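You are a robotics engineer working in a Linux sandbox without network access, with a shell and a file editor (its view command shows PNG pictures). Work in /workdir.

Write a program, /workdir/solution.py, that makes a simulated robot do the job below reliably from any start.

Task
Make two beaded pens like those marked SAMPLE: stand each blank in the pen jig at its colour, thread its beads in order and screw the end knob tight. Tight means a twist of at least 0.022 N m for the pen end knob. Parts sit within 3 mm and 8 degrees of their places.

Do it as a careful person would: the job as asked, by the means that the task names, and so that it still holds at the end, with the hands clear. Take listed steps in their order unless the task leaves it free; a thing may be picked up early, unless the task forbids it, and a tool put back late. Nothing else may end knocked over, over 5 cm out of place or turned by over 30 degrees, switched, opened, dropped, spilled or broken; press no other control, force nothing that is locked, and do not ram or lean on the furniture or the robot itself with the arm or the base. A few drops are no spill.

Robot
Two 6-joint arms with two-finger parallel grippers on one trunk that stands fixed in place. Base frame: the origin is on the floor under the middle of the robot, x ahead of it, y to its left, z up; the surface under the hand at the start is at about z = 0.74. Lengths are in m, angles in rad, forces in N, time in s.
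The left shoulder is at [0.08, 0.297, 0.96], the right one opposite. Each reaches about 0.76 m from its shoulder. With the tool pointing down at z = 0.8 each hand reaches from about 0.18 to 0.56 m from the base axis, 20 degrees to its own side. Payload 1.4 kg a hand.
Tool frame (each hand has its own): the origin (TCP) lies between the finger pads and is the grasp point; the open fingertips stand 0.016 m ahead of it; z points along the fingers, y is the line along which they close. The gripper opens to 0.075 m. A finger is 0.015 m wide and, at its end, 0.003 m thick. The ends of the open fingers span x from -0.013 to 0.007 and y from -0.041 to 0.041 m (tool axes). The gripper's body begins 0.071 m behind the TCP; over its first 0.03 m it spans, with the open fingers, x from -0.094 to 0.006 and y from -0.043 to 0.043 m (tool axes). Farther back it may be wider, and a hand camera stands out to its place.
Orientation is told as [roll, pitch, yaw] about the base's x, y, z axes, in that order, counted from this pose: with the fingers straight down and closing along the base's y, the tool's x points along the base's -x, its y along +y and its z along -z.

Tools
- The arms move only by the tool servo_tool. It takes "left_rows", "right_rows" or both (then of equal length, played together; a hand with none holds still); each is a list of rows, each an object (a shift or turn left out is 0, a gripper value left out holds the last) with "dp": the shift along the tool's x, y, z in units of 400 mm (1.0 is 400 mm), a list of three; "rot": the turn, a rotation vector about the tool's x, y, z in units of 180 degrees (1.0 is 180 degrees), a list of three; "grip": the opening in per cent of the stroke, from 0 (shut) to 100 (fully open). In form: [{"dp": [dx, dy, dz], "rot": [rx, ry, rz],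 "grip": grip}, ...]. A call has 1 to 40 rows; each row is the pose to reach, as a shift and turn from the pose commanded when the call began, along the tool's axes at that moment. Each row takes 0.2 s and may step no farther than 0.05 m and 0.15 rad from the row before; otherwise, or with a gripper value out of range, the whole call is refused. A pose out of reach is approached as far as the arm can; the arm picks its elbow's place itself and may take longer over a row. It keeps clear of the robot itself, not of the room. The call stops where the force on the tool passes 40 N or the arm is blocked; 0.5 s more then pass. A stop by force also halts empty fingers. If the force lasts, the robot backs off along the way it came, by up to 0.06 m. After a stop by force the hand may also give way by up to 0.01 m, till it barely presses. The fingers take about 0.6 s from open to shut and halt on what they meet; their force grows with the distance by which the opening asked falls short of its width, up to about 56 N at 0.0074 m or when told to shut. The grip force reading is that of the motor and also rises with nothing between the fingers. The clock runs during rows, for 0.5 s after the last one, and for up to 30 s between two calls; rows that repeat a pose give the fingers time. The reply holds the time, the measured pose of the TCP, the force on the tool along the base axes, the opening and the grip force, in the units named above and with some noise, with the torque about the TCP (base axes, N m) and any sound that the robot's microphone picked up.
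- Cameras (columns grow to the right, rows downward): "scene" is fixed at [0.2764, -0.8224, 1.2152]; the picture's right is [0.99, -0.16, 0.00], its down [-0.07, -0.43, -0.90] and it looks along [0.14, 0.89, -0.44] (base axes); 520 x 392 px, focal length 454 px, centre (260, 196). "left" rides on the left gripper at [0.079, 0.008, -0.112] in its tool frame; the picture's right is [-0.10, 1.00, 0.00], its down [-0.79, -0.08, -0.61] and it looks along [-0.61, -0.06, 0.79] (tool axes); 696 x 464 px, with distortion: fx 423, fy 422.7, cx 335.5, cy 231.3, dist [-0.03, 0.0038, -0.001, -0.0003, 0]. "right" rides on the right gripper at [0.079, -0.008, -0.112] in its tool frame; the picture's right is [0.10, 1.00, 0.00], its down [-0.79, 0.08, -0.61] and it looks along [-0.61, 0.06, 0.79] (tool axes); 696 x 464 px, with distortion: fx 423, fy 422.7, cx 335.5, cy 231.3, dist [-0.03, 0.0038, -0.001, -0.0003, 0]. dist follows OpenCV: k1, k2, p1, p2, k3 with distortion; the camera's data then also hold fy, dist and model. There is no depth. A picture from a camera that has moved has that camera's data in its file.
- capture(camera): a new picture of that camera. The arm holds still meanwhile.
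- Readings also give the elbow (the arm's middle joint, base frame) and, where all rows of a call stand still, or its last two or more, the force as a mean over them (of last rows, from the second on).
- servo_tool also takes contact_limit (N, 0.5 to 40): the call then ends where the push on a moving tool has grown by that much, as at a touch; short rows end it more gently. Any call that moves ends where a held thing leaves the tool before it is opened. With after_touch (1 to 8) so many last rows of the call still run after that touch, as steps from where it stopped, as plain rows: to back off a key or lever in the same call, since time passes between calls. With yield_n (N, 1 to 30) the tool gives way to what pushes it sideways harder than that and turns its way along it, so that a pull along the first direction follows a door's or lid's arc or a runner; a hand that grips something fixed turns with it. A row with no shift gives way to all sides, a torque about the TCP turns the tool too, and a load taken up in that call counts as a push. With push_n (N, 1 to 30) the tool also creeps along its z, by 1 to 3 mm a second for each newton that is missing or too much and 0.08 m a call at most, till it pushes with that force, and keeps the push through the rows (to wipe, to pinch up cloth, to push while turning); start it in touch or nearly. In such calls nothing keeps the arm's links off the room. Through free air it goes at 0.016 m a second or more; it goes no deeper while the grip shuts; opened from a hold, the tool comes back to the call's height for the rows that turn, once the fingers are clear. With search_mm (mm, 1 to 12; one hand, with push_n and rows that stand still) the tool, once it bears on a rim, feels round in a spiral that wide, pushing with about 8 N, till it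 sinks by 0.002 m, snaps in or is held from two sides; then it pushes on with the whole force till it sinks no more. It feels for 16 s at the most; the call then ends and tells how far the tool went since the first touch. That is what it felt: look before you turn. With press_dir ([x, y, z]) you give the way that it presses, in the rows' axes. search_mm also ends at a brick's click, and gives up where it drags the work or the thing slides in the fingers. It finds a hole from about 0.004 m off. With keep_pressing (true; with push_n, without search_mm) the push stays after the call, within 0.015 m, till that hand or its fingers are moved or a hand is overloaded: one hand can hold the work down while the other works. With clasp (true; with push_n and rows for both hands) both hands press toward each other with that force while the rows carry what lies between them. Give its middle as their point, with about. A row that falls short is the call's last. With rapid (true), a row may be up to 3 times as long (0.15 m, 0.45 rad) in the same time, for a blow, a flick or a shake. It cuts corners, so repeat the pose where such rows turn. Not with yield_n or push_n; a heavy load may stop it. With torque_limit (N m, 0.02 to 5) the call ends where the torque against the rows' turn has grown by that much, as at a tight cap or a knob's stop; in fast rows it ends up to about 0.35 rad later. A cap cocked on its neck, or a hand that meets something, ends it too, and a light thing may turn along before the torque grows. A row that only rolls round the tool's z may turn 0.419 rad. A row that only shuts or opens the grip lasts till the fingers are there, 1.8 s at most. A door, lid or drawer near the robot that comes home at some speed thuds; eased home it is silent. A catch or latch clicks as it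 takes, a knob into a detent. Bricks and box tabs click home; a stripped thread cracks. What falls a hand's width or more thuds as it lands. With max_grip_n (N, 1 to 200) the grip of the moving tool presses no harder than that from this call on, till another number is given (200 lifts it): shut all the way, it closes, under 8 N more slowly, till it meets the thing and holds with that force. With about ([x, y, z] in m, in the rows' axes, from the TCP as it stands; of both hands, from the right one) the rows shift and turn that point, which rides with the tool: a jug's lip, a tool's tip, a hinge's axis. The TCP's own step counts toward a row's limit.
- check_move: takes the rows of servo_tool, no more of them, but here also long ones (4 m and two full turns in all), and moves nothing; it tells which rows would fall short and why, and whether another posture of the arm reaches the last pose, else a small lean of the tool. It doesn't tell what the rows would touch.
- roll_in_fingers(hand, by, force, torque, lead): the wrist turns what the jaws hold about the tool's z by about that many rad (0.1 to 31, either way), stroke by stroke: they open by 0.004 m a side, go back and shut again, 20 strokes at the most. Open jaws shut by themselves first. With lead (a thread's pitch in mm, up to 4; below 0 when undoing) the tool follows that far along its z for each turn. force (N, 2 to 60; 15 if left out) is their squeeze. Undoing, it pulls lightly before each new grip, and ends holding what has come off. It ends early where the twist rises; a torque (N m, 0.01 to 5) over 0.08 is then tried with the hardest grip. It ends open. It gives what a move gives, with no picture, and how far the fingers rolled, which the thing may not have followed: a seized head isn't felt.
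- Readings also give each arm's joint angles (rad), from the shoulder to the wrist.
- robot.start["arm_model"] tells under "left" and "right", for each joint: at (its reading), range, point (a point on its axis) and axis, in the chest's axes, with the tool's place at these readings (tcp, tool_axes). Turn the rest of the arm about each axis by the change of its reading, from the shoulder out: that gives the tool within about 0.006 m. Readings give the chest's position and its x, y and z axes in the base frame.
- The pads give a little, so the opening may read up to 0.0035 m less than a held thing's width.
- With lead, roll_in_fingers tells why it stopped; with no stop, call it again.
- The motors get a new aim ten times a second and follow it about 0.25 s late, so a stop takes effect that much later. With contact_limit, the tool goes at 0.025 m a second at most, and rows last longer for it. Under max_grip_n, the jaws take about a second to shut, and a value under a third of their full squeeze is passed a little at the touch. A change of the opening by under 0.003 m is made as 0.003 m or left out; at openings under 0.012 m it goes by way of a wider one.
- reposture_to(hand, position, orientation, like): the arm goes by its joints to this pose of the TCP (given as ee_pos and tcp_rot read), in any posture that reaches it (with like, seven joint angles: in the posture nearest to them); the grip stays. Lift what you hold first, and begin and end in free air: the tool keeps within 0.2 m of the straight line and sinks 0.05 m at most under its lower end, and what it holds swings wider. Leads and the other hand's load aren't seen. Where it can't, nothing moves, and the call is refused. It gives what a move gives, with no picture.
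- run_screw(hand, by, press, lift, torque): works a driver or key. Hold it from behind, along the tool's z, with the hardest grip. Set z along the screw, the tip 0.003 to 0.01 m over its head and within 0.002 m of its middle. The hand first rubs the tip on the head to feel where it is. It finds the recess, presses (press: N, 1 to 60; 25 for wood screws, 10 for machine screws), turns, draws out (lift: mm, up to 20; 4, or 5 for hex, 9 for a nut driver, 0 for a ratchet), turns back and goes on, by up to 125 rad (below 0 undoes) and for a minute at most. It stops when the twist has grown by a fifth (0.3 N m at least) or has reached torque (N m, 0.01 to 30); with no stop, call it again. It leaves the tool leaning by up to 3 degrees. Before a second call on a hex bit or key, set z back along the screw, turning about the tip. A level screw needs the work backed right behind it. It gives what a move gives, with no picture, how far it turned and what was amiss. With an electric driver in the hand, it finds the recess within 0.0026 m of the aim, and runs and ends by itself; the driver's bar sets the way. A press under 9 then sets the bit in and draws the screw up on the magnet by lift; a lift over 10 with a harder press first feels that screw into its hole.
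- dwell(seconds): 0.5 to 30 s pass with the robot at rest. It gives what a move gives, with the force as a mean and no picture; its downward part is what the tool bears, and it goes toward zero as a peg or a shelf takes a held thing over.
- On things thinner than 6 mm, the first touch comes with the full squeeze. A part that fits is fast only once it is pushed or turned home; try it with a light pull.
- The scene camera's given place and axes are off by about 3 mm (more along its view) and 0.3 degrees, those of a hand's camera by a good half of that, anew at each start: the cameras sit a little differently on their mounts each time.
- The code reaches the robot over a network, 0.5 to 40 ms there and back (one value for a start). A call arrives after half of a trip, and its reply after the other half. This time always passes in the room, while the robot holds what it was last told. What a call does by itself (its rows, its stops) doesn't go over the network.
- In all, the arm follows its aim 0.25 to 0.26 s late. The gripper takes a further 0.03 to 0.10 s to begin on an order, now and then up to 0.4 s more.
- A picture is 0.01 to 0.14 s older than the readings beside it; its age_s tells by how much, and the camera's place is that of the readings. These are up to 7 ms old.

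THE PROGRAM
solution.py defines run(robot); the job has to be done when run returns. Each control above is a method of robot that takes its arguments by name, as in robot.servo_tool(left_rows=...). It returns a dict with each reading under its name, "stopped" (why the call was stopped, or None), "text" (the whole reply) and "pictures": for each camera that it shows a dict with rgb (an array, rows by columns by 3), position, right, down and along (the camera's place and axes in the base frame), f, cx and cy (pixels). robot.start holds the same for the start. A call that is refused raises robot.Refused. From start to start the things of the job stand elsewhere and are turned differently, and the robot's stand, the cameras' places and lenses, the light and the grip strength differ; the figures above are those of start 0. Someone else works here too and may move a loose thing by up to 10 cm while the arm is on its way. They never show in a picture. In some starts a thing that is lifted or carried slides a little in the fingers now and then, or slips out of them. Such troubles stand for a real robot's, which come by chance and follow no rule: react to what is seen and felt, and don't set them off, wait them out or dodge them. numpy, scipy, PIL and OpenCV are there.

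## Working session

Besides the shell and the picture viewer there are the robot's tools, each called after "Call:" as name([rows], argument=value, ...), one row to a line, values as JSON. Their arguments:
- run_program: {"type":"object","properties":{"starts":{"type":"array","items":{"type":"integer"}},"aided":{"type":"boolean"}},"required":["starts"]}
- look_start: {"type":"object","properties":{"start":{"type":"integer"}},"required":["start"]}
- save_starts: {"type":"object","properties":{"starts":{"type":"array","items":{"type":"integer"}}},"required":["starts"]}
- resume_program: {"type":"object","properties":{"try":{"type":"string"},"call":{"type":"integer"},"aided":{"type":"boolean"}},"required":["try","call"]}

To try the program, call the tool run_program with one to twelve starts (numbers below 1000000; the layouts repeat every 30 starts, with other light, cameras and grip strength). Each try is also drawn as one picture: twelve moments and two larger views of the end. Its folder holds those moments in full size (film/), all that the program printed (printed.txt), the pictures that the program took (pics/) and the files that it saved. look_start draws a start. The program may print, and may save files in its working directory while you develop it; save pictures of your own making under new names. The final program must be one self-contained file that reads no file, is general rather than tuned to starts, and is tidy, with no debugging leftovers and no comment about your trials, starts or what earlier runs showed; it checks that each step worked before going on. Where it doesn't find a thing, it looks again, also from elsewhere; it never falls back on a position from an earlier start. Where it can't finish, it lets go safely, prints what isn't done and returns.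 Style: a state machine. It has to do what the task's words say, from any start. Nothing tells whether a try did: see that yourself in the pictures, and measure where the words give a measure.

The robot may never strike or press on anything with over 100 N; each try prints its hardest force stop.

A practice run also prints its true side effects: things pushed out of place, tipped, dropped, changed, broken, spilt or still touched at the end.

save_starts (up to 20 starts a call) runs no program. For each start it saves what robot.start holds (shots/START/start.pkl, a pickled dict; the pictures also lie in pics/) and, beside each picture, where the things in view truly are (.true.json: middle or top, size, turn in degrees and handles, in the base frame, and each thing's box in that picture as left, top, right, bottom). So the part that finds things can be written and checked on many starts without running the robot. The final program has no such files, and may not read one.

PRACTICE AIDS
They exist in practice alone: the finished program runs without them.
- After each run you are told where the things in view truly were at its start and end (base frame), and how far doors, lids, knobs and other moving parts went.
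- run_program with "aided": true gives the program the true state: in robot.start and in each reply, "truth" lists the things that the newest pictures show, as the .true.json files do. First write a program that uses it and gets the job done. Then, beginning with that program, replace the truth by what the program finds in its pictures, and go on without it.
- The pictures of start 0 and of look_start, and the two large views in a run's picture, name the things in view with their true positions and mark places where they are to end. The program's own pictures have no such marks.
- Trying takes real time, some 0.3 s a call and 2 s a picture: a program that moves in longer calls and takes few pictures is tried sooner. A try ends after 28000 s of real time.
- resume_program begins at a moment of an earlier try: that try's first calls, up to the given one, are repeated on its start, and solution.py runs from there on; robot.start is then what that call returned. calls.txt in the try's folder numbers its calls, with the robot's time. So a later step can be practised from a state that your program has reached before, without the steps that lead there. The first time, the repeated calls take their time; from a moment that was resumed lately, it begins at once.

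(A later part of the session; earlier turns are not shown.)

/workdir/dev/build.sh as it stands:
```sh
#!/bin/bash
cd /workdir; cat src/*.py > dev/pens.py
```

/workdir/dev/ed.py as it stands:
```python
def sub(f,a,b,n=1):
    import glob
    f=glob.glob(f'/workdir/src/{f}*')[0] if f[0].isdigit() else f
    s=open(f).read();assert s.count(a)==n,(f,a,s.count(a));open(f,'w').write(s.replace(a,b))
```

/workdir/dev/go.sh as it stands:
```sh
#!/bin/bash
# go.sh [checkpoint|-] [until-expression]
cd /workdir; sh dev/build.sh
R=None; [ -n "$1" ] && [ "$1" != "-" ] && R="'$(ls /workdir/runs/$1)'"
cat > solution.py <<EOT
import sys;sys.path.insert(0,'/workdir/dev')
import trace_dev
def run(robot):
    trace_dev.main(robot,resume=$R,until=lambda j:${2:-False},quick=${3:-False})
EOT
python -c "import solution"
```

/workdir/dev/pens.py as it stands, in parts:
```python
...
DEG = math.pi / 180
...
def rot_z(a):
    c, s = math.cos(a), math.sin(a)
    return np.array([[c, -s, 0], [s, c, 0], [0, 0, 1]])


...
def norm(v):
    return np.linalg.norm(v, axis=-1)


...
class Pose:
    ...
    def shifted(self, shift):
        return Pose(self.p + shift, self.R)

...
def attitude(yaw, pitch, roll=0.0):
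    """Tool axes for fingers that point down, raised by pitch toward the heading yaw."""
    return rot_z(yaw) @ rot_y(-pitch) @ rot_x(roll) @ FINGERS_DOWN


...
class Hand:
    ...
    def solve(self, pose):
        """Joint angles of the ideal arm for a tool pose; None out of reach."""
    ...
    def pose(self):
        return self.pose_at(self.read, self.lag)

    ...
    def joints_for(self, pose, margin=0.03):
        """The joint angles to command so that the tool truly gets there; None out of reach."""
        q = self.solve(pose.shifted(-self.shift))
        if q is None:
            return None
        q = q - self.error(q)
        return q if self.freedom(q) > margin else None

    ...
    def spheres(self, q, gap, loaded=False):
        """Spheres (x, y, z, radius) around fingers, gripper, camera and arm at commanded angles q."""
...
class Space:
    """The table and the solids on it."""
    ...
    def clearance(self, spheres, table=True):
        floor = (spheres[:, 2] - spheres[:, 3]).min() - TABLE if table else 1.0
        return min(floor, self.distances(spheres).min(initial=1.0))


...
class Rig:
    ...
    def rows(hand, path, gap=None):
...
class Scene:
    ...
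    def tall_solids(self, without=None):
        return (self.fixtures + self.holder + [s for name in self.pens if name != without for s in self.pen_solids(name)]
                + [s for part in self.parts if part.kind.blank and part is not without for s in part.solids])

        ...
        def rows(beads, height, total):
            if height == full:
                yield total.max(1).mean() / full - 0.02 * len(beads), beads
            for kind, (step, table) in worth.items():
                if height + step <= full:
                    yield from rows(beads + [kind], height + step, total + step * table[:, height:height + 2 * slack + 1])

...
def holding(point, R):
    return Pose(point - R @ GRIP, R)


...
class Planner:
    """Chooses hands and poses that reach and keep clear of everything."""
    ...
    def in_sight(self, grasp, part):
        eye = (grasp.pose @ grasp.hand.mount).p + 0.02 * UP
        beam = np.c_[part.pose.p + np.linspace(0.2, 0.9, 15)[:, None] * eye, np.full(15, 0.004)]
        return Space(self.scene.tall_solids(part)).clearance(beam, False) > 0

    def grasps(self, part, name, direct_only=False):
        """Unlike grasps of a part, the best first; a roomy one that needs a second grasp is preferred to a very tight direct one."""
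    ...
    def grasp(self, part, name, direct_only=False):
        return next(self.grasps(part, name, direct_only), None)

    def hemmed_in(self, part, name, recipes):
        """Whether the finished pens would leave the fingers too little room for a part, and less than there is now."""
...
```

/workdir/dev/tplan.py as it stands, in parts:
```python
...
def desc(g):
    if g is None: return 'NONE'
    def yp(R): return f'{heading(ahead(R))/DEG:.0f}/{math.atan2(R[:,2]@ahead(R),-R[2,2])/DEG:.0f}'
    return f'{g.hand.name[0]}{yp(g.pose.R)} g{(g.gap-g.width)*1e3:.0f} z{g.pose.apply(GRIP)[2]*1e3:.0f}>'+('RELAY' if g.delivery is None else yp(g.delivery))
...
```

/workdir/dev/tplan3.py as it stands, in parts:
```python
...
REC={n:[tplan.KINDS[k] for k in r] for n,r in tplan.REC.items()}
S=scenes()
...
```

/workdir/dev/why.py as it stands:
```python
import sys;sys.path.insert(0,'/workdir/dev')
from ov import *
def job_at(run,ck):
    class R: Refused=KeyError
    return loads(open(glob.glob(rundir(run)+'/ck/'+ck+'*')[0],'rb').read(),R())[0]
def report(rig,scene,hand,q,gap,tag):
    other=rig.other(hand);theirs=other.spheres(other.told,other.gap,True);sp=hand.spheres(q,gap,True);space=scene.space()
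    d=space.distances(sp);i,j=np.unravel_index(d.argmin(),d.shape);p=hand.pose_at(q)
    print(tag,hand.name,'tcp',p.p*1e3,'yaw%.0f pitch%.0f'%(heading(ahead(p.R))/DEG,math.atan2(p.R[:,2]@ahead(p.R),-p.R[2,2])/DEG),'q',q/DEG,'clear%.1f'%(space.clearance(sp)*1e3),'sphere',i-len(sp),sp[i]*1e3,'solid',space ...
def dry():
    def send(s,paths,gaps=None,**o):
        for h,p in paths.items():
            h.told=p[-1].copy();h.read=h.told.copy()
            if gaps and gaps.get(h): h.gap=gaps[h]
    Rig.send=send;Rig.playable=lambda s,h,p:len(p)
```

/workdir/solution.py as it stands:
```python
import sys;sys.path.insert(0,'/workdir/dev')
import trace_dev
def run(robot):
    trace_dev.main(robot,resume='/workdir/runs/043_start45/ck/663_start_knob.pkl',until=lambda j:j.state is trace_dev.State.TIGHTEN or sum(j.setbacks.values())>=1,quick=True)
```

```bash
cd /workdir/dev; cat > ../tmp/t29.py <<'EOF'
import sys;sys.path.insert(0,'/workdir/dev')
from tplan3 import *
sc=S[4];pl=Planner(tplan.R(),sc);p=[p for p in sc.parts if p.kind.name=='green ball'][0]
print(p.pose.p*1e3,{k:v*1e3 for k,v in sc.holes.items()},{k:v*1e3 for k,v in sc.samples.items()})
for s in sc.tall_solids()+sc.clutter+sc.boards:
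    if norm([s.x-p.pose.p[0],s.y-p.pose.p[1]])<.2: print(np.round([s.x*1e3,s.y*1e3,s.high*1e3,s.radius*1e3,s.length*1e3,s.width*1e3,s.yaw/DEG]))
print([(q.kind.name,(q.pose.p*1e3).round()) for q in sc.parts if norm(q.pose.p-p.pose.p)<.1])
g=pl.grasp(p,'teal');print(g and tplan.desc(g))
space=sc.space(p);rows=[]
for hand in pl.rig.hands:
  for yaw in np.arange(-180,180,10):
    for pitch in np.arange(-10,75,5):
      for roll in (-25,-15,0,15,25):
        R=attitude(yaw*DEG,pitch*DEG,roll*DEG);best=None
        for rise in (.001,.003):
            q=hand.joints_for(holding(p.pose.p+rise*UP,R),0.05)
            if q is None: continue
            for gap in(.022,):
                cl=space.clearance(hand.spheres(q,gap),False);fl=Space().clearance(hand.spheres(q,gap))
                if fl>0: rows.append((cl*1e3,fl*1e3,hand.name,yaw,pitch,roll,rise,q[2]/DEG))
rows.sort(reverse=True)
for r in rows[:14]: print(*[round(x,1) if isinstance(x,float) and abs(x)>.01 else x for x in r])
EOF
python ../tmp/t29.py; cd ..; ls shots/4/pics shots/4
```

```text
[545.22 -14.03 749.19] {'pink': array([497.39,  -5.67, 790.  ]), 'teal': array([497.5 , -75.81, 790.  ])} {'pink': array([ 648.57, -176.17,  789.42]), 'teal': array([ 648.1 , -246.24,  789.44])}
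[ 649. -176.  925.   12.    0.    0.    0.]
[497. -41. 790.   0. 130.  60.  90.]
[497. -41. 743.   0. 170.  20.  90.]
[664.  47. 780.   0. 120.  60.  90.]
[670.  15. 828.   0.  12.  12.  -0.]
[670.  15. 908.   0.   3.   3.  70.]
[671.  76. 828.   0.  12.  12.  -0.]
[671.  76. 908.   0.   3.   3.  -0.]
[('gold spacer', array([632., -63., 741.])), ('green ball', array([545., -14., 749.]))]
None
5.2 0.7 left 0 10 -25 0.003 28.9
4.9 0.8 right 0 10 25 0.003 41.3
2.3 0.6 left -10 15 -25 0.003 32.3
2.2 0.6 right 10 15 25 0.003 43.3
2.0 2.3 left 0 15 -15 0.003 31.5
2.0 0.6 left 0 15 -25 0.003 47.8
1.6 0.9 left 10 5 -25 0.003 28.3
1.4 2.3 right 0 15 15 0.003 44.7
1.3 0.6 right 0 15 25 0.003 55.3
1.0 0.3 left 0 15 -15 0.001 31.7
0.8 0.3 right 0 15 15 0.001 44.8
0.8 2.3 right 10 15 15 0.003 35.9
-0.3 0.3 right 10 15 15 0.001 36.1
-0.6 0.6 right 30 20 25 0.003 21.8
shots/4:
pics
start.pkl

shots/4/pics:
000_left.json
000_left.png
000_left.true.json
000_right.json
000_right.png
000_right.true.json
000_scene.json
000_scene.png
000_scene.true.json
```

```bash
cd /workdir; python - <<'EOF'
import sys;sys.path.insert(0,'dev')
from ed import sub
sub('70','''            axes = [rot_z(turn)[:, 1] for turn in np.arange(0, 360, 15) * DEG]
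''','''            axes = [attitude(turn * DEG, 0, roll * DEG)[:, 1] for turn in range(0, 360, 15) for roll in (0, -13, 13, -24, 24)]
''')
EOF
sh dev/build.sh; cd dev; cat > ../tmp/t30.py <<'EOF'
import sys;sys.path.insert(0,'/workdir/dev')
from tplan3 import *
for n in (4,7):
  sc=S[n];pl=Planner(tplan.R(),sc);p=[p for p in sc.parts if p.kind.name=='green ball'][0]
  t0=time.time()
  for g in itertools.islice(pl.grasps(p,'teal'),5):
    print(n,tplan.desc(g),'roll%.0f'%(math.asin(g.pose.R[2,1])/DEG),'elbow%.0f'%(g.hand.solve(g.pose.shifted(p.pose.p))[2]/DEG),'slack',g.slack*1e3,pl.in_sight(g,p),'%.0fs'%(time.time()-t0))
  print(pl.hemmed_in(p,'teal',REC))
EOF
python ../tmp/t30.py
```

```text
4 r0/15 g5 z6>RELAY roll13 elbow43 slack 0.3 False 21s
4 l-0/11 g5 z4>RELAY roll-24 elbow33 slack 0.3 False 21s
False
7 r0/30 g14 z1>27/30 roll0 elbow55 slack 5.0 False 1s
7 l0/30 g12 z1>RELAY roll0 elbow34 slack 4.0 False 4s
7 r30/25 g7 z3>27/25 roll0 elbow48 slack 1.5 False 4s
7 l-30/36 g7 z3>RELAY roll-13 elbow61 slack 1.5 False 5s
7 r60/41 g7 z4>RELAY roll13 elbow57 slack 1.5 False 6s
True
```

```bash
cd /workdir; sh dev/go.sh - "sum(j.setbacks.values())>=7" True
```

```text
(no output)
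```

Call:
run_program(starts=[34,38,39,51,53,54,55,56], aided=true)

```text
start 34: the program ran to its end; ended at 1009 s after 783 calls; force stops 0; side effects: none; picture: runs/049_start34/film.png
truly, at the start (base frame, m): pink pen blank middle [0.669, 0.016, 0.827], turned -90.0 degrees; cream ball bead middle [0.479, -0.351, 0.748], turned -167.0 degrees; gold spacer bead middle [0.387, -0.251, 0.752], turned -69.0 degrees; red book bead middle [0.547, 0.19, 0.751], turned 151.0 degrees; gold spacer bead middle [0.634, -0.061, 0.744], turned -39.0 degrees; pink ball bead middle [0.377, -0.011, 0.748], turned 175.0 degrees; teal pen blank middle [0.669, 0.076, 0.827], turned -90.0 degrees; purple cube bead middle [0.512, 0.099, 0.747], turned -95.0 degrees; yellow daisy bead middle [0.59, -0.35, 0.745], turned 135.0 degrees; white barrel bead middle [0.491, -0.164, 0.75], turned -12.0 degrees; gold spacer bead middle [0.354, -0.165, 0.752], turned -69.0 degrees; green ball bead middle [0.545, -0.021, 0.748], turned 7.0 degrees; pen end knob middle [0.427, 0.272, 0.756], turned -76.0 degrees; pen end knob middle [0.402, 0.171, 0.756], turned -76.0 degrees; blue ball bead middle [0.381, 0.261, 0.756], turned -76.0 degrees; bead board middle [0.42, 0.199, 0.746], turned -76.0 degrees
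truly, at the end (base frame, m): pink pen blank middle [0.497, -0.006, 0.828], turned -144.0 degrees; cream ball bead middle [0.496, -0.006, 0.842], turned -171.0 degrees; gold spacer bead middle [0.495, -0.075, 0.884], turned -128.0 degrees; red book bead middle [0.496, -0.006, 0.869], turned 91.0 degrees; gold spacer bead middle [0.495, -0.006, 0.884], turned -92.0 degrees; pink ball bead middle [0.495, -0.006, 0.896], turned 121.0 degrees; teal pen blank middle [0.497, -0.075, 0.828], turned -79.0 degrees; purple cube bead middle [0.496, -0.074, 0.841], turned -71.0 degrees; yellow daisy bead middle [0.496, -0.075, 0.854], turned 161.0 degrees; white barrel bead middle [0.495, -0.075, 0.869], turned -15.0 degrees; gold spacer bead middle [0.496, -0.006, 0.854], turned -103.0 degrees; green ball bead middle [0.494, -0.075, 0.896], turned 13.0 degrees; pen end knob middle [0.494, -0.075, 0.916], turned 151.0 degrees; pen end knob middle [0.495, -0.007, 0.916], turned 142.0 degrees; blue ball bead middle [0.379, 0.257, 0.756], turned -76.0 degrees; orange cube bead middle [0.368, -0.208, 0.755], turned -68.0 degrees

SUM calls 783 t 1009 real 1290 pens {'pink': 6, 'teal': 6} tight {'pink', 'teal'} setbacks ["77:set_down('teal', 4)"]

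start 38: the program ran to its end; ended at 1047 s after 866 calls; force stops 0; side effects: none; picture: runs/049_start38/film.png
truly, at the start (base frame, m): pink pen blank middle [0.625, 0.092, 0.827], turned -123.0 degrees; cream ball bead middle [0.531, -0.256, 0.749], turned -131.0 degrees; gold spacer bead middle [0.441, -0.33, 0.752], turned -58.0 degrees; red book bead middle [0.514, 0.171, 0.759], turned 21.0 degrees; gold spacer bead middle [0.392, -0.189, 0.752], turned -112.0 degrees; pink ball bead middle [0.434, 0.01, 0.748], turned -37.0 degrees; teal pen blank middle [0.657, 0.143, 0.827], turned -123.0 degrees; purple cube bead middle [0.519, 0.122, 0.755], turned 23.0 degrees; yellow daisy bead middle [0.618, -0.399, 0.745], turned -19.0 degrees; white barrel bead middle [0.369, -0.213, 0.758], turned -58.0 degrees; gold spacer bead middle [0.393, -0.252, 0.752], turned -58.0 degrees; green ball bead middle [0.638, -0.082, 0.748], turned -149.0 degrees; pen end knob middle [0.541, 0.216, 0.756], turned -93.0 degrees; pen end knob middle [0.325, -0.035, 0.748], turned 38.0 degrees; letter f block middle [0.453, 0.285, 0.752], turned -95.0 degrees; blue ball bead middle [0.493, 0.218, 0.756], turned -93.0 degrees
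truly, at the end (base frame, m): pink pen blank middle [0.497, -0.054, 0.828], turned -149.0 degrees; cream ball bead middle [0.497, -0.054, 0.842], turned -25.0 degrees; gold spacer bead middle [0.496, -0.054, 0.884], turned -115.0 degrees; red book bead middle [0.496, -0.054, 0.869], turned -44.0 degrees; gold spacer bead middle [0.496, -0.125, 0.884], turned -35.0 degrees; pink ball bead middle [0.495, -0.053, 0.896], turned -42.0 degrees; teal pen blank middle [0.497, -0.125, 0.828], turned -115.0 degrees; purple cube bead middle [0.497, -0.125, 0.841], turned 14.0 degrees; yellow daisy bead middle [0.497, -0.124, 0.854], turned 8.0 degrees; white barrel bead middle [0.496, -0.125, 0.869], turned -59.0 degrees; gold spacer bead middle [0.496, -0.054, 0.854], turned -51.0 degrees; green ball bead middle [0.495, -0.125, 0.896], turned 167.0 degrees; pen end knob middle [0.495, -0.053, 0.915], turned 72.0 degrees; pen end knob middle [0.495, -0.125, 0.916], turned -73.0 degrees; orange cube bead middle [0.414, -0.29, 0.755], turned -59.0 degrees; bead board middle [0.423, -0.258, 0.746], turned -59.0 degrees

SUM calls 866 t 1046 real 1217 pens {'pink': 6, 'teal': 6} tight {'teal', 'pink'} setbacks ["175:set_down('pink', 0)"]

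start 39: the program ran to its end; ended at 1017 s after 821 calls; force stops 0; side effects: none; picture: runs/049_start39/film.png
truly, at the start (base frame, m): pink pen blank middle [0.717, -0.11, 0.827], turned -105.0 degrees; cream ball bead middle [0.41, -0.363, 0.756], turned -87.0 degrees; gold spacer bead middle [0.365, -0.412, 0.752], turned -87.0 degrees; red book bead middle [0.65, -0.01, 0.751], turned -122.0 degrees; gold spacer bead middle [0.38, -0.276, 0.752], turned -16.0 degrees; pink ball bead middle [0.454, -0.031, 0.748], turned -65.0 degrees; teal pen blank middle [0.733, -0.052, 0.827], turned -105.0 degrees; purple cube bead middle [0.499, 0.088, 0.755], turned -88.0 degrees; yellow daisy bead middle [0.424, -0.4, 0.753], turned 20.0 degrees; white barrel bead middle [0.393, -0.182, 0.75], turned -73.0 degrees; gold spacer bead middle [0.359, -0.32, 0.752], turned -87.0 degrees; green ball bead middle [0.394, -0.088, 0.748], turned 157.0 degrees; pen end knob middle [0.516, 0.164, 0.756], turned 30.0 degrees; pen end knob middle [0.451, 0.087, 0.756], turned -88.0 degrees; letter r block middle [0.453, 0.355, 0.752], turned -85.0 degrees; letter l block middle [0.453, 0.295, 0.752], turned -94.0 degrees
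truly, at the end (base frame, m): pink pen blank middle [0.497, -0.105, 0.828], turned -104.0 degrees; cream ball bead middle [0.497, -0.105, 0.842], turned -60.0 degrees; gold spacer bead middle [0.496, -0.173, 0.884], turned -130.0 degrees; red book bead middle [0.497, -0.105, 0.869], turned -137.0 degrees; gold spacer bead middle [0.496, -0.104, 0.884], turned 45.0 degrees; pink ball bead middle [0.496, -0.105, 0.896], turned -73.0 degrees; teal pen blank middle [0.497, -0.174, 0.828], turned -112.0 degrees; purple cube bead middle [0.496, -0.175, 0.841], turned -75.0 degrees; yellow daisy bead middle [0.496, -0.173, 0.854], turned 56.0 degrees; white barrel bead middle [0.496, -0.173, 0.869], turned -77.0 degrees; gold spacer bead middle [0.497, -0.105, 0.854], turned -64.0 degrees; green ball bead middle [0.496, -0.172, 0.896], turned 147.0 degrees; pen end knob middle [0.495, -0.173, 0.916], turned -71.0 degrees; pen end knob middle [0.496, -0.104, 0.915], turned 131.0 degrees; orange cube bead middle [0.361, -0.365, 0.755], turned -87.0 degrees; bead board middle [0.383, -0.341, 0.746], turned -87.0 degrees
survey: the pink sample is not seen clearly
SUM calls 821 t 1016 real 1204 pens {'pink': 6, 'teal': 6} tight {'pink', 'teal'} setbacks ['0:surveyNone']

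start 51: the program ran to its end; ended at 1228 s after 992 calls; force stops 0; side effects: none; picture: runs/049_start51/film.png
truly, at the start (base frame, m): pink pen blank middle [0.635, 0.149, 0.827], turned -75.0 degrees; cream ball bead middle [0.51, -0.311, 0.756], turned -164.0 degrees; gold spacer bead middle [0.438, -0.333, 0.752], turned -91.0 degrees; red book bead middle [0.473, 0.21, 0.759], turned -89.0 degrees; gold spacer bead middle [0.554, -0.119, 0.744], turned 170.0 degrees; pink ball bead middle [0.432, 0.028, 0.748], turned 168.0 degrees; teal pen blank middle [0.619, 0.207, 0.827], turned -75.0 degrees; purple cube bead middle [0.473, 0.164, 0.755], turned -89.0 degrees; yellow daisy bead middle [0.577, -0.303, 0.745], turned -137.0 degrees; white barrel bead middle [0.434, -0.134, 0.75], turned 31.0 degrees; gold spacer bead middle [0.441, -0.241, 0.752], turned -91.0 degrees; green ball bead middle [0.587, 0.048, 0.748], turned 111.0 degrees; pen end knob middle [0.472, 0.256, 0.756], turned -89.0 degrees; pen end knob middle [0.405, 0.142, 0.756], turned -27.0 degrees; blue ball bead middle [0.424, 0.256, 0.756], turned -89.0 degrees; bead board middle [0.449, 0.187, 0.746], turned -89.0 degrees
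truly, at the end (base frame, m): pink pen blank middle [0.498, -0.004, 0.828], turned -116.0 degrees; cream ball bead middle [0.498, -0.005, 0.842], turned -175.0 degrees; gold spacer bead middle [0.496, -0.076, 0.884], turned -162.0 degrees; red book bead middle [0.498, -0.004, 0.869], turned -131.0 degrees; gold spacer bead middle [0.498, -0.004, 0.884], turned 112.0 degrees; pink ball bead middle [0.498, -0.004, 0.896], turned 164.0 degrees; teal pen blank middle [0.497, -0.075, 0.828], turned -107.0 degrees; purple cube bead middle [0.497, -0.075, 0.841], turned -165.0 degrees; yellow daisy bead middle [0.496, -0.076, 0.854], turned -146.0 degrees; white barrel bead middle [0.496, -0.076, 0.869], turned 3.0 degrees; gold spacer bead middle [0.498, -0.005, 0.854], turned -73.0 degrees; green ball bead middle [0.496, -0.076, 0.896], turned 37.0 degrees; pen end knob middle [0.495, -0.076, 0.916], turned 166.0 degrees; pen end knob middle [0.497, -0.004, 0.915], turned 154.0 degrees; blue ball bead middle [0.423, 0.256, 0.756], turned -89.0 degrees; orange cube bead middle [0.438, -0.286, 0.755], turned -91.0 degrees
pick: the right hand was stopped
pick: the fingers did not close on the gold spacer as expected
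SUM calls 992 t 1227 real 1352 pens {'pink': 6, 'teal': 6} tight {'pink', 'teal'} setbacks ["303:pick('pink', 3)", "535:pick('teal', 3)"]

start 53: the program ran to its end; ended at 1254 s after 1047 calls; force stops 0; side effects: none; picture: runs/049_start53/film.png
truly, at the start (base frame, m): pink pen blank middle [0.681, 0.001, 0.827], turned -63.0 degrees; cream ball bead middle [0.492, -0.388, 0.756], turned -69.0 degrees; gold spacer bead middle [0.463, -0.448, 0.752], turned -69.0 degrees; gold spacer bead middle [0.424, -0.205, 0.744], turned 106.0 degrees; pink ball bead middle [0.429, -0.041, 0.748], turned 62.0 degrees; teal pen blank middle [0.654, 0.055, 0.827], turned -63.0 degrees; purple cube bead middle [0.513, 0.059, 0.755], turned 122.0 degrees; yellow daisy bead middle [0.508, -0.431, 0.753], turned -69.0 degrees; white barrel bead middle [0.386, -0.155, 0.75], turned 153.0 degrees; gold spacer bead middle [0.43, -0.362, 0.752], turned -69.0 degrees; green ball bead middle [0.579, -0.048, 0.748], turned 62.0 degrees; pen end knob middle [0.498, 0.167, 0.756], turned -72.0 degrees; pen end knob middle [0.476, 0.085, 0.756], turned 160.0 degrees; orange cube bead middle [0.447, -0.405, 0.755], turned -69.0 degrees; bead board middle [0.461, -0.375, 0.746], turned -69.0 degrees; letter r block middle [0.453, 0.355, 0.752], turned -85.0 degrees
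truly, at the end (base frame, m): pink pen blank middle [0.497, -0.105, 0.828], turned -76.0 degrees; cream ball bead middle [0.497, -0.104, 0.842], turned -41.0 degrees; gold spacer bead middle [0.497, -0.104, 0.854], turned -18.0 degrees; red book bead middle [0.497, -0.104, 0.869], turned 82.0 degrees; gold spacer bead middle [0.501, -0.172, 0.884], turned 114.0 degrees; pink ball bead middle [0.497, -0.104, 0.896], turned 33.0 degrees; teal pen blank middle [0.499, -0.174, 0.828], turned -79.0 degrees; purple cube bead middle [0.5, -0.173, 0.841], turned 86.0 degrees; yellow daisy bead middle [0.5, -0.173, 0.854], turned -35.0 degrees; white barrel bead middle [0.501, -0.172, 0.869], turned 129.0 degrees; gold spacer bead middle [0.497, -0.104, 0.884], turned -40.0 degrees; green ball bead middle [0.501, -0.172, 0.896], turned 95.0 degrees; pen end knob middle [0.502, -0.172, 0.916], turned 171.0 degrees; pen end knob middle [0.497, -0.105, 0.915], turned 19.0 degrees; letter r block middle [0.453, 0.355, 0.752], turned -85.0 degrees; letter l block middle [0.453, 0.295, 0.752], turned -94.0 degrees
thread: the white barrel does not go on the rod
SUM calls 1047 t 1254 real 1428 pens {'pink': 6, 'teal': 6} tight {'pink', 'teal'} setbacks ["262:set_down('pink', 2)", "382:thread('teal', 2)"]

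start 54: the program ran to its end; ended at 1020 s after 835 calls; force stops 0; side effects: none; picture: runs/049_start54/film.png
truly, at the start (base frame, m): pink pen blank middle [0.641, -0.109, 0.827], turned -92.0 degrees; cream ball bead middle [0.504, -0.375, 0.756], turned -102.0 degrees; gold spacer bead middle [0.391, -0.3, 0.744], turned 131.0 degrees; red book bead middle [0.513, 0.099, 0.759], turned 42.0 degrees; gold spacer bead middle [0.569, -0.165, 0.744], turned 87.0 degrees; pink ball bead middle [0.368, -0.082, 0.748], turned -159.0 degrees; teal pen blank middle [0.643, -0.049, 0.827], turned -92.0 degrees; purple cube bead middle [0.516, 0.031, 0.755], turned 162.0 degrees; yellow daisy bead middle [0.494, -0.42, 0.753], turned -102.0 degrees; white barrel bead middle [0.383, -0.226, 0.75], turned -166.0 degrees; gold spacer bead middle [0.484, -0.271, 0.752], turned -6.0 degrees; green ball bead middle [0.402, -0.128, 0.748], turned -148.0 degrees; pen end knob middle [0.465, 0.147, 0.756], turned 109.0 degrees; pen end knob middle [0.449, 0.041, 0.756], turned -134.0 degrees; blue ball bead middle [0.439, 0.121, 0.756], turned -77.0 degrees; bead board middle [0.478, 0.06, 0.746], turned -77.0 degrees
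truly, at the end (base frame, m): pink pen blank middle [0.498, -0.105, 0.828], turned -88.0 degrees; cream ball bead middle [0.498, -0.105, 0.842], turned -65.0 degrees; gold spacer bead middle [0.391, -0.3, 0.744], turned 131.0 degrees; red book bead middle [0.497, -0.105, 0.869], turned 24.0 degrees; gold spacer bead middle [0.498, -0.105, 0.884], turned 25.0 degrees; pink ball bead middle [0.498, -0.105, 0.896], turned -175.0 degrees; teal pen blank middle [0.498, -0.175, 0.828], turned -128.0 degrees; purple cube bead middle [0.498, -0.175, 0.841], turned -162.0 degrees; yellow daisy bead middle [0.492, -0.42, 0.753], turned -102.0 degrees; white barrel bead middle [0.383, -0.226, 0.75], turned -166.0 degrees; gold spacer bead middle [0.498, -0.105, 0.854], turned -57.0 degrees; green ball bead middle [0.402, -0.128, 0.748], turned -148.0 degrees; pen end knob middle [0.449, 0.041, 0.756], turned -134.0 degrees; brass quoin middle [0.587, 0.295, 0.75], turned -90.0 degrees; brass quoin middle [0.587, 0.355, 0.75], turned -90.0 degrees; letter e block middle [0.52, 0.295, 0.752], turned -90.0 degrees
pick: the fingers did not close on the gold spacer as expected
thread: the rod of the teal pen is not seen
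thread: the rod of the teal pen is not seen
thread: the rod of the pink pen is not seen
thread: the rod of the teal pen is not seen
inspect: no cream ball is in view
SUM calls 835 t 1020 real 1109 pens {'pink': 5, 'teal': 2} tight set() setbacks ["78:set_down('teal', 3)", "221:pick('pink', 1)", "314:thread('teal', 0)", "333:thread('teal', 0)", "352:set_down('teal', 0)", "549:thread('pink', 4)", "632:thread('teal', 0)", "835:inspect('teal', 2)"]

start 55: the program ran to its end; ended at 1306 s after 1059 calls; force stops 0; side effects: bead gold2 on the floor; picture: runs/049_start55/film.png
truly, at the start (base frame, m): pink pen blank middle [0.642, 0.125, 0.827], turned -113.0 degrees; cream ball bead middle [0.515, -0.197, 0.756], turned -73.0 degrees; gold spacer bead middle [0.477, -0.238, 0.752], turned 112.0 degrees; red book bead middle [0.58, 0.287, 0.751], turned 74.0 degrees; gold spacer bead middle [0.615, 0.058, 0.744], turned 39.0 degrees; pink ball bead middle [0.355, 0.189, 0.748], turned -87.0 degrees; teal pen blank middle [0.666, 0.18, 0.827], turned -113.0 degrees; purple cube bead middle [0.57, 0.184, 0.747], turned 131.0 degrees; yellow daisy bead middle [0.585, -0.343, 0.745], turned 162.0 degrees; white barrel bead middle [0.369, 0.021, 0.75], turned 160.0 degrees; gold spacer bead middle [0.472, -0.156, 0.752], turned 89.0 degrees; green ball bead middle [0.507, 0.201, 0.756], turned -90.0 degrees; pen end knob middle [0.685, 0.313, 0.748], turned 149.0 degrees; pen end knob middle [0.459, 0.247, 0.756], turned -90.0 degrees; lamp leaf middle [0.318, -0.608, 0.766], turned -90.0 degrees; blue ball bead middle [0.459, 0.339, 0.756], turned -90.0 degrees
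truly, at the end (base frame, m): pink pen blank middle [0.498, 0.095, 0.828], turned -122.0 degrees; cream ball bead middle [0.498, 0.096, 0.842], turned -37.0 degrees; gold spacer bead middle [0.499, 0.025, 0.884], turned 136.0 degrees; red book bead middle [0.498, 0.094, 0.869], turned 66.0 degrees; pink ball bead middle [0.355, 0.189, 0.748], turned -87.0 degrees; teal pen blank middle [0.499, 0.025, 0.828], turned -101.0 degrees; purple cube bead middle [0.499, 0.025, 0.841], turned 158.0 degrees; yellow daisy bead middle [0.499, 0.025, 0.854], turned -158.0 degrees; white barrel bead middle [0.499, 0.025, 0.869], turned 168.0 degrees; gold spacer bead middle [0.498, 0.095, 0.854], turned 111.0 degrees; green ball bead middle [0.499, 0.026, 0.896], turned -68.0 degrees; pen end knob middle [0.685, 0.313, 0.748], turned 149.0 degrees; pen end knob middle [0.458, 0.247, 0.756], turned -90.0 degrees; lamp stem middle [0.458, -0.585, 0.8], turned -90.0 degrees; lamp leaf middle [0.378, -0.608, 0.766], turned -90.0 degrees; blue ball bead middle [0.459, 0.339, 0.756], turned -90.0 degrees
survey: the pink sample is not seen clearly
inspect: the gold spacer is no longer where it was
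pick: the fingers did not close on the gold spacer as expected
thread: the right hand was stopped: stopped in row 30 (right hand): the held thing left the tool; the commanded pose is now the measured one
inspect: no gold spacer is in view
inspect: no gold spacer is in view
inspect: no gold spacer is in view
SUM calls 1059 t 1305 real 1394 pens {'pink': 3, 'teal': 5} tight set() setbacks ['0:surveyNone', "350:inspect('pink', 3)", "587:pick('teal', 3)", "684:thread('pink', 3)", "897:inspect('pink', 3)", "965:inspect('pink', 3)", "1059:inspect('pink', 3)"]

start 56: the program ran to its end; ended at 996 s after 826 calls; force stops 0; side effects: none; picture: runs/049_start56/film.png
truly, at the start (base frame, m): pink pen blank middle [0.671, 0.119, 0.827], turned -126.0 degrees; cream ball bead middle [0.554, -0.272, 0.756], turned -74.0 degrees; gold spacer bead middle [0.52, -0.329, 0.752], turned -74.0 degrees; red book bead middle [0.484, 0.224, 0.759], turned -78.0 degrees; gold spacer bead middle [0.528, -0.183, 0.752], turned -74.0 degrees; pink ball bead middle [0.358, 0.07, 0.748], turned 64.0 degrees; teal pen blank middle [0.706, 0.168, 0.827], turned -126.0 degrees; purple cube bead middle [0.555, 0.172, 0.747], turned 166.0 degrees; yellow daisy bead middle [0.55, -0.419, 0.745], turned -148.0 degrees; white barrel bead middle [0.402, -0.182, 0.75], turned -2.0 degrees; green ball bead middle [0.448, 0.06, 0.748], turned -51.0 degrees; pen end knob middle [0.474, 0.269, 0.756], turned -78.0 degrees; pen end knob middle [0.446, 0.141, 0.756], turned -144.0 degrees; blue ball bead middle [0.427, 0.259, 0.756], turned -78.0 degrees; bead board middle [0.465, 0.197, 0.746], turned -78.0 degrees; letter f block middle [0.453, 0.335, 0.752], turned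 -95.0 degrees
truly, at the end (base frame, m): pink pen blank middle [0.497, -0.005, 0.828], turned -161.0 degrees; cream ball bead middle [0.497, -0.005, 0.842], turned -55.0 degrees; gold spacer bead middle [0.495, -0.074, 0.884], turned -108.0 degrees; red book bead middle [0.496, -0.005, 0.869], turned -144.0 degrees; gold spacer bead middle [0.496, -0.005, 0.854], turned -29.0 degrees; pink ball bead middle [0.496, -0.005, 0.896], turned 31.0 degrees; teal pen blank middle [0.497, -0.074, 0.828], turned -121.0 degrees; purple cube bead middle [0.496, -0.074, 0.841], turned 141.0 degrees; yellow daisy bead middle [0.496, -0.075, 0.854], turned -113.0 degrees; white barrel bead middle [0.496, -0.075, 0.869], turned 2.0 degrees; gold spacer bead middle [0.496, -0.005, 0.884], turned -62.0 degrees; green ball bead middle [0.495, -0.074, 0.896], turned -65.0 degrees; pen end knob middle [0.495, -0.005, 0.916], turned 150.0 degrees; pen end knob middle [0.495, -0.074, 0.916], turned 100.0 degrees; letter f block middle [0.453, 0.335, 0.752], turned -95.0 degrees; letter l block middle [0.453, 0.395, 0.752], turned -94.0 degrees

SUM calls 826 t 996 real 1191 pens {'pink': 6, 'teal': 6} tight {'pink', 'teal'} setbacks []
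```

```bash
cd /workdir; wc -l src/*; grep -n "read_sample\|sample" runs/049_start54/log.txt | head -20; cat dev/lg.sh
```

```text
    36 src/00_head.py
   101 src/10_geom.py
   235 src/20_arm.py
   333 src/30_rig.py
   134 src/40_calib.py
   288 src/50_parts.py
   378 src/60_scene.py
   277 src/70_plan.py
   140 src/75_look.py
   619 src/80_job.py
  2541 total
3:   51 read_sample cream ball gold spacer red book gold spacer pink ball
4:   57 read_sample purple cube orange cube cream ball gold spacer green ball
#!/bin/bash
# lg.sh run from to : log lines between two call numbers
awk -v a=$2 -v b=$3 '{n=($1=="=="||$1=="STOP"||$1=="SOUND")?$2:$1; if(n+0>0)c=n+0; if(c>=a&&c<=b)print}' /workdir/runs/$1/log.txt | grep -v "register True" | cut -c1-${4:-140}
```

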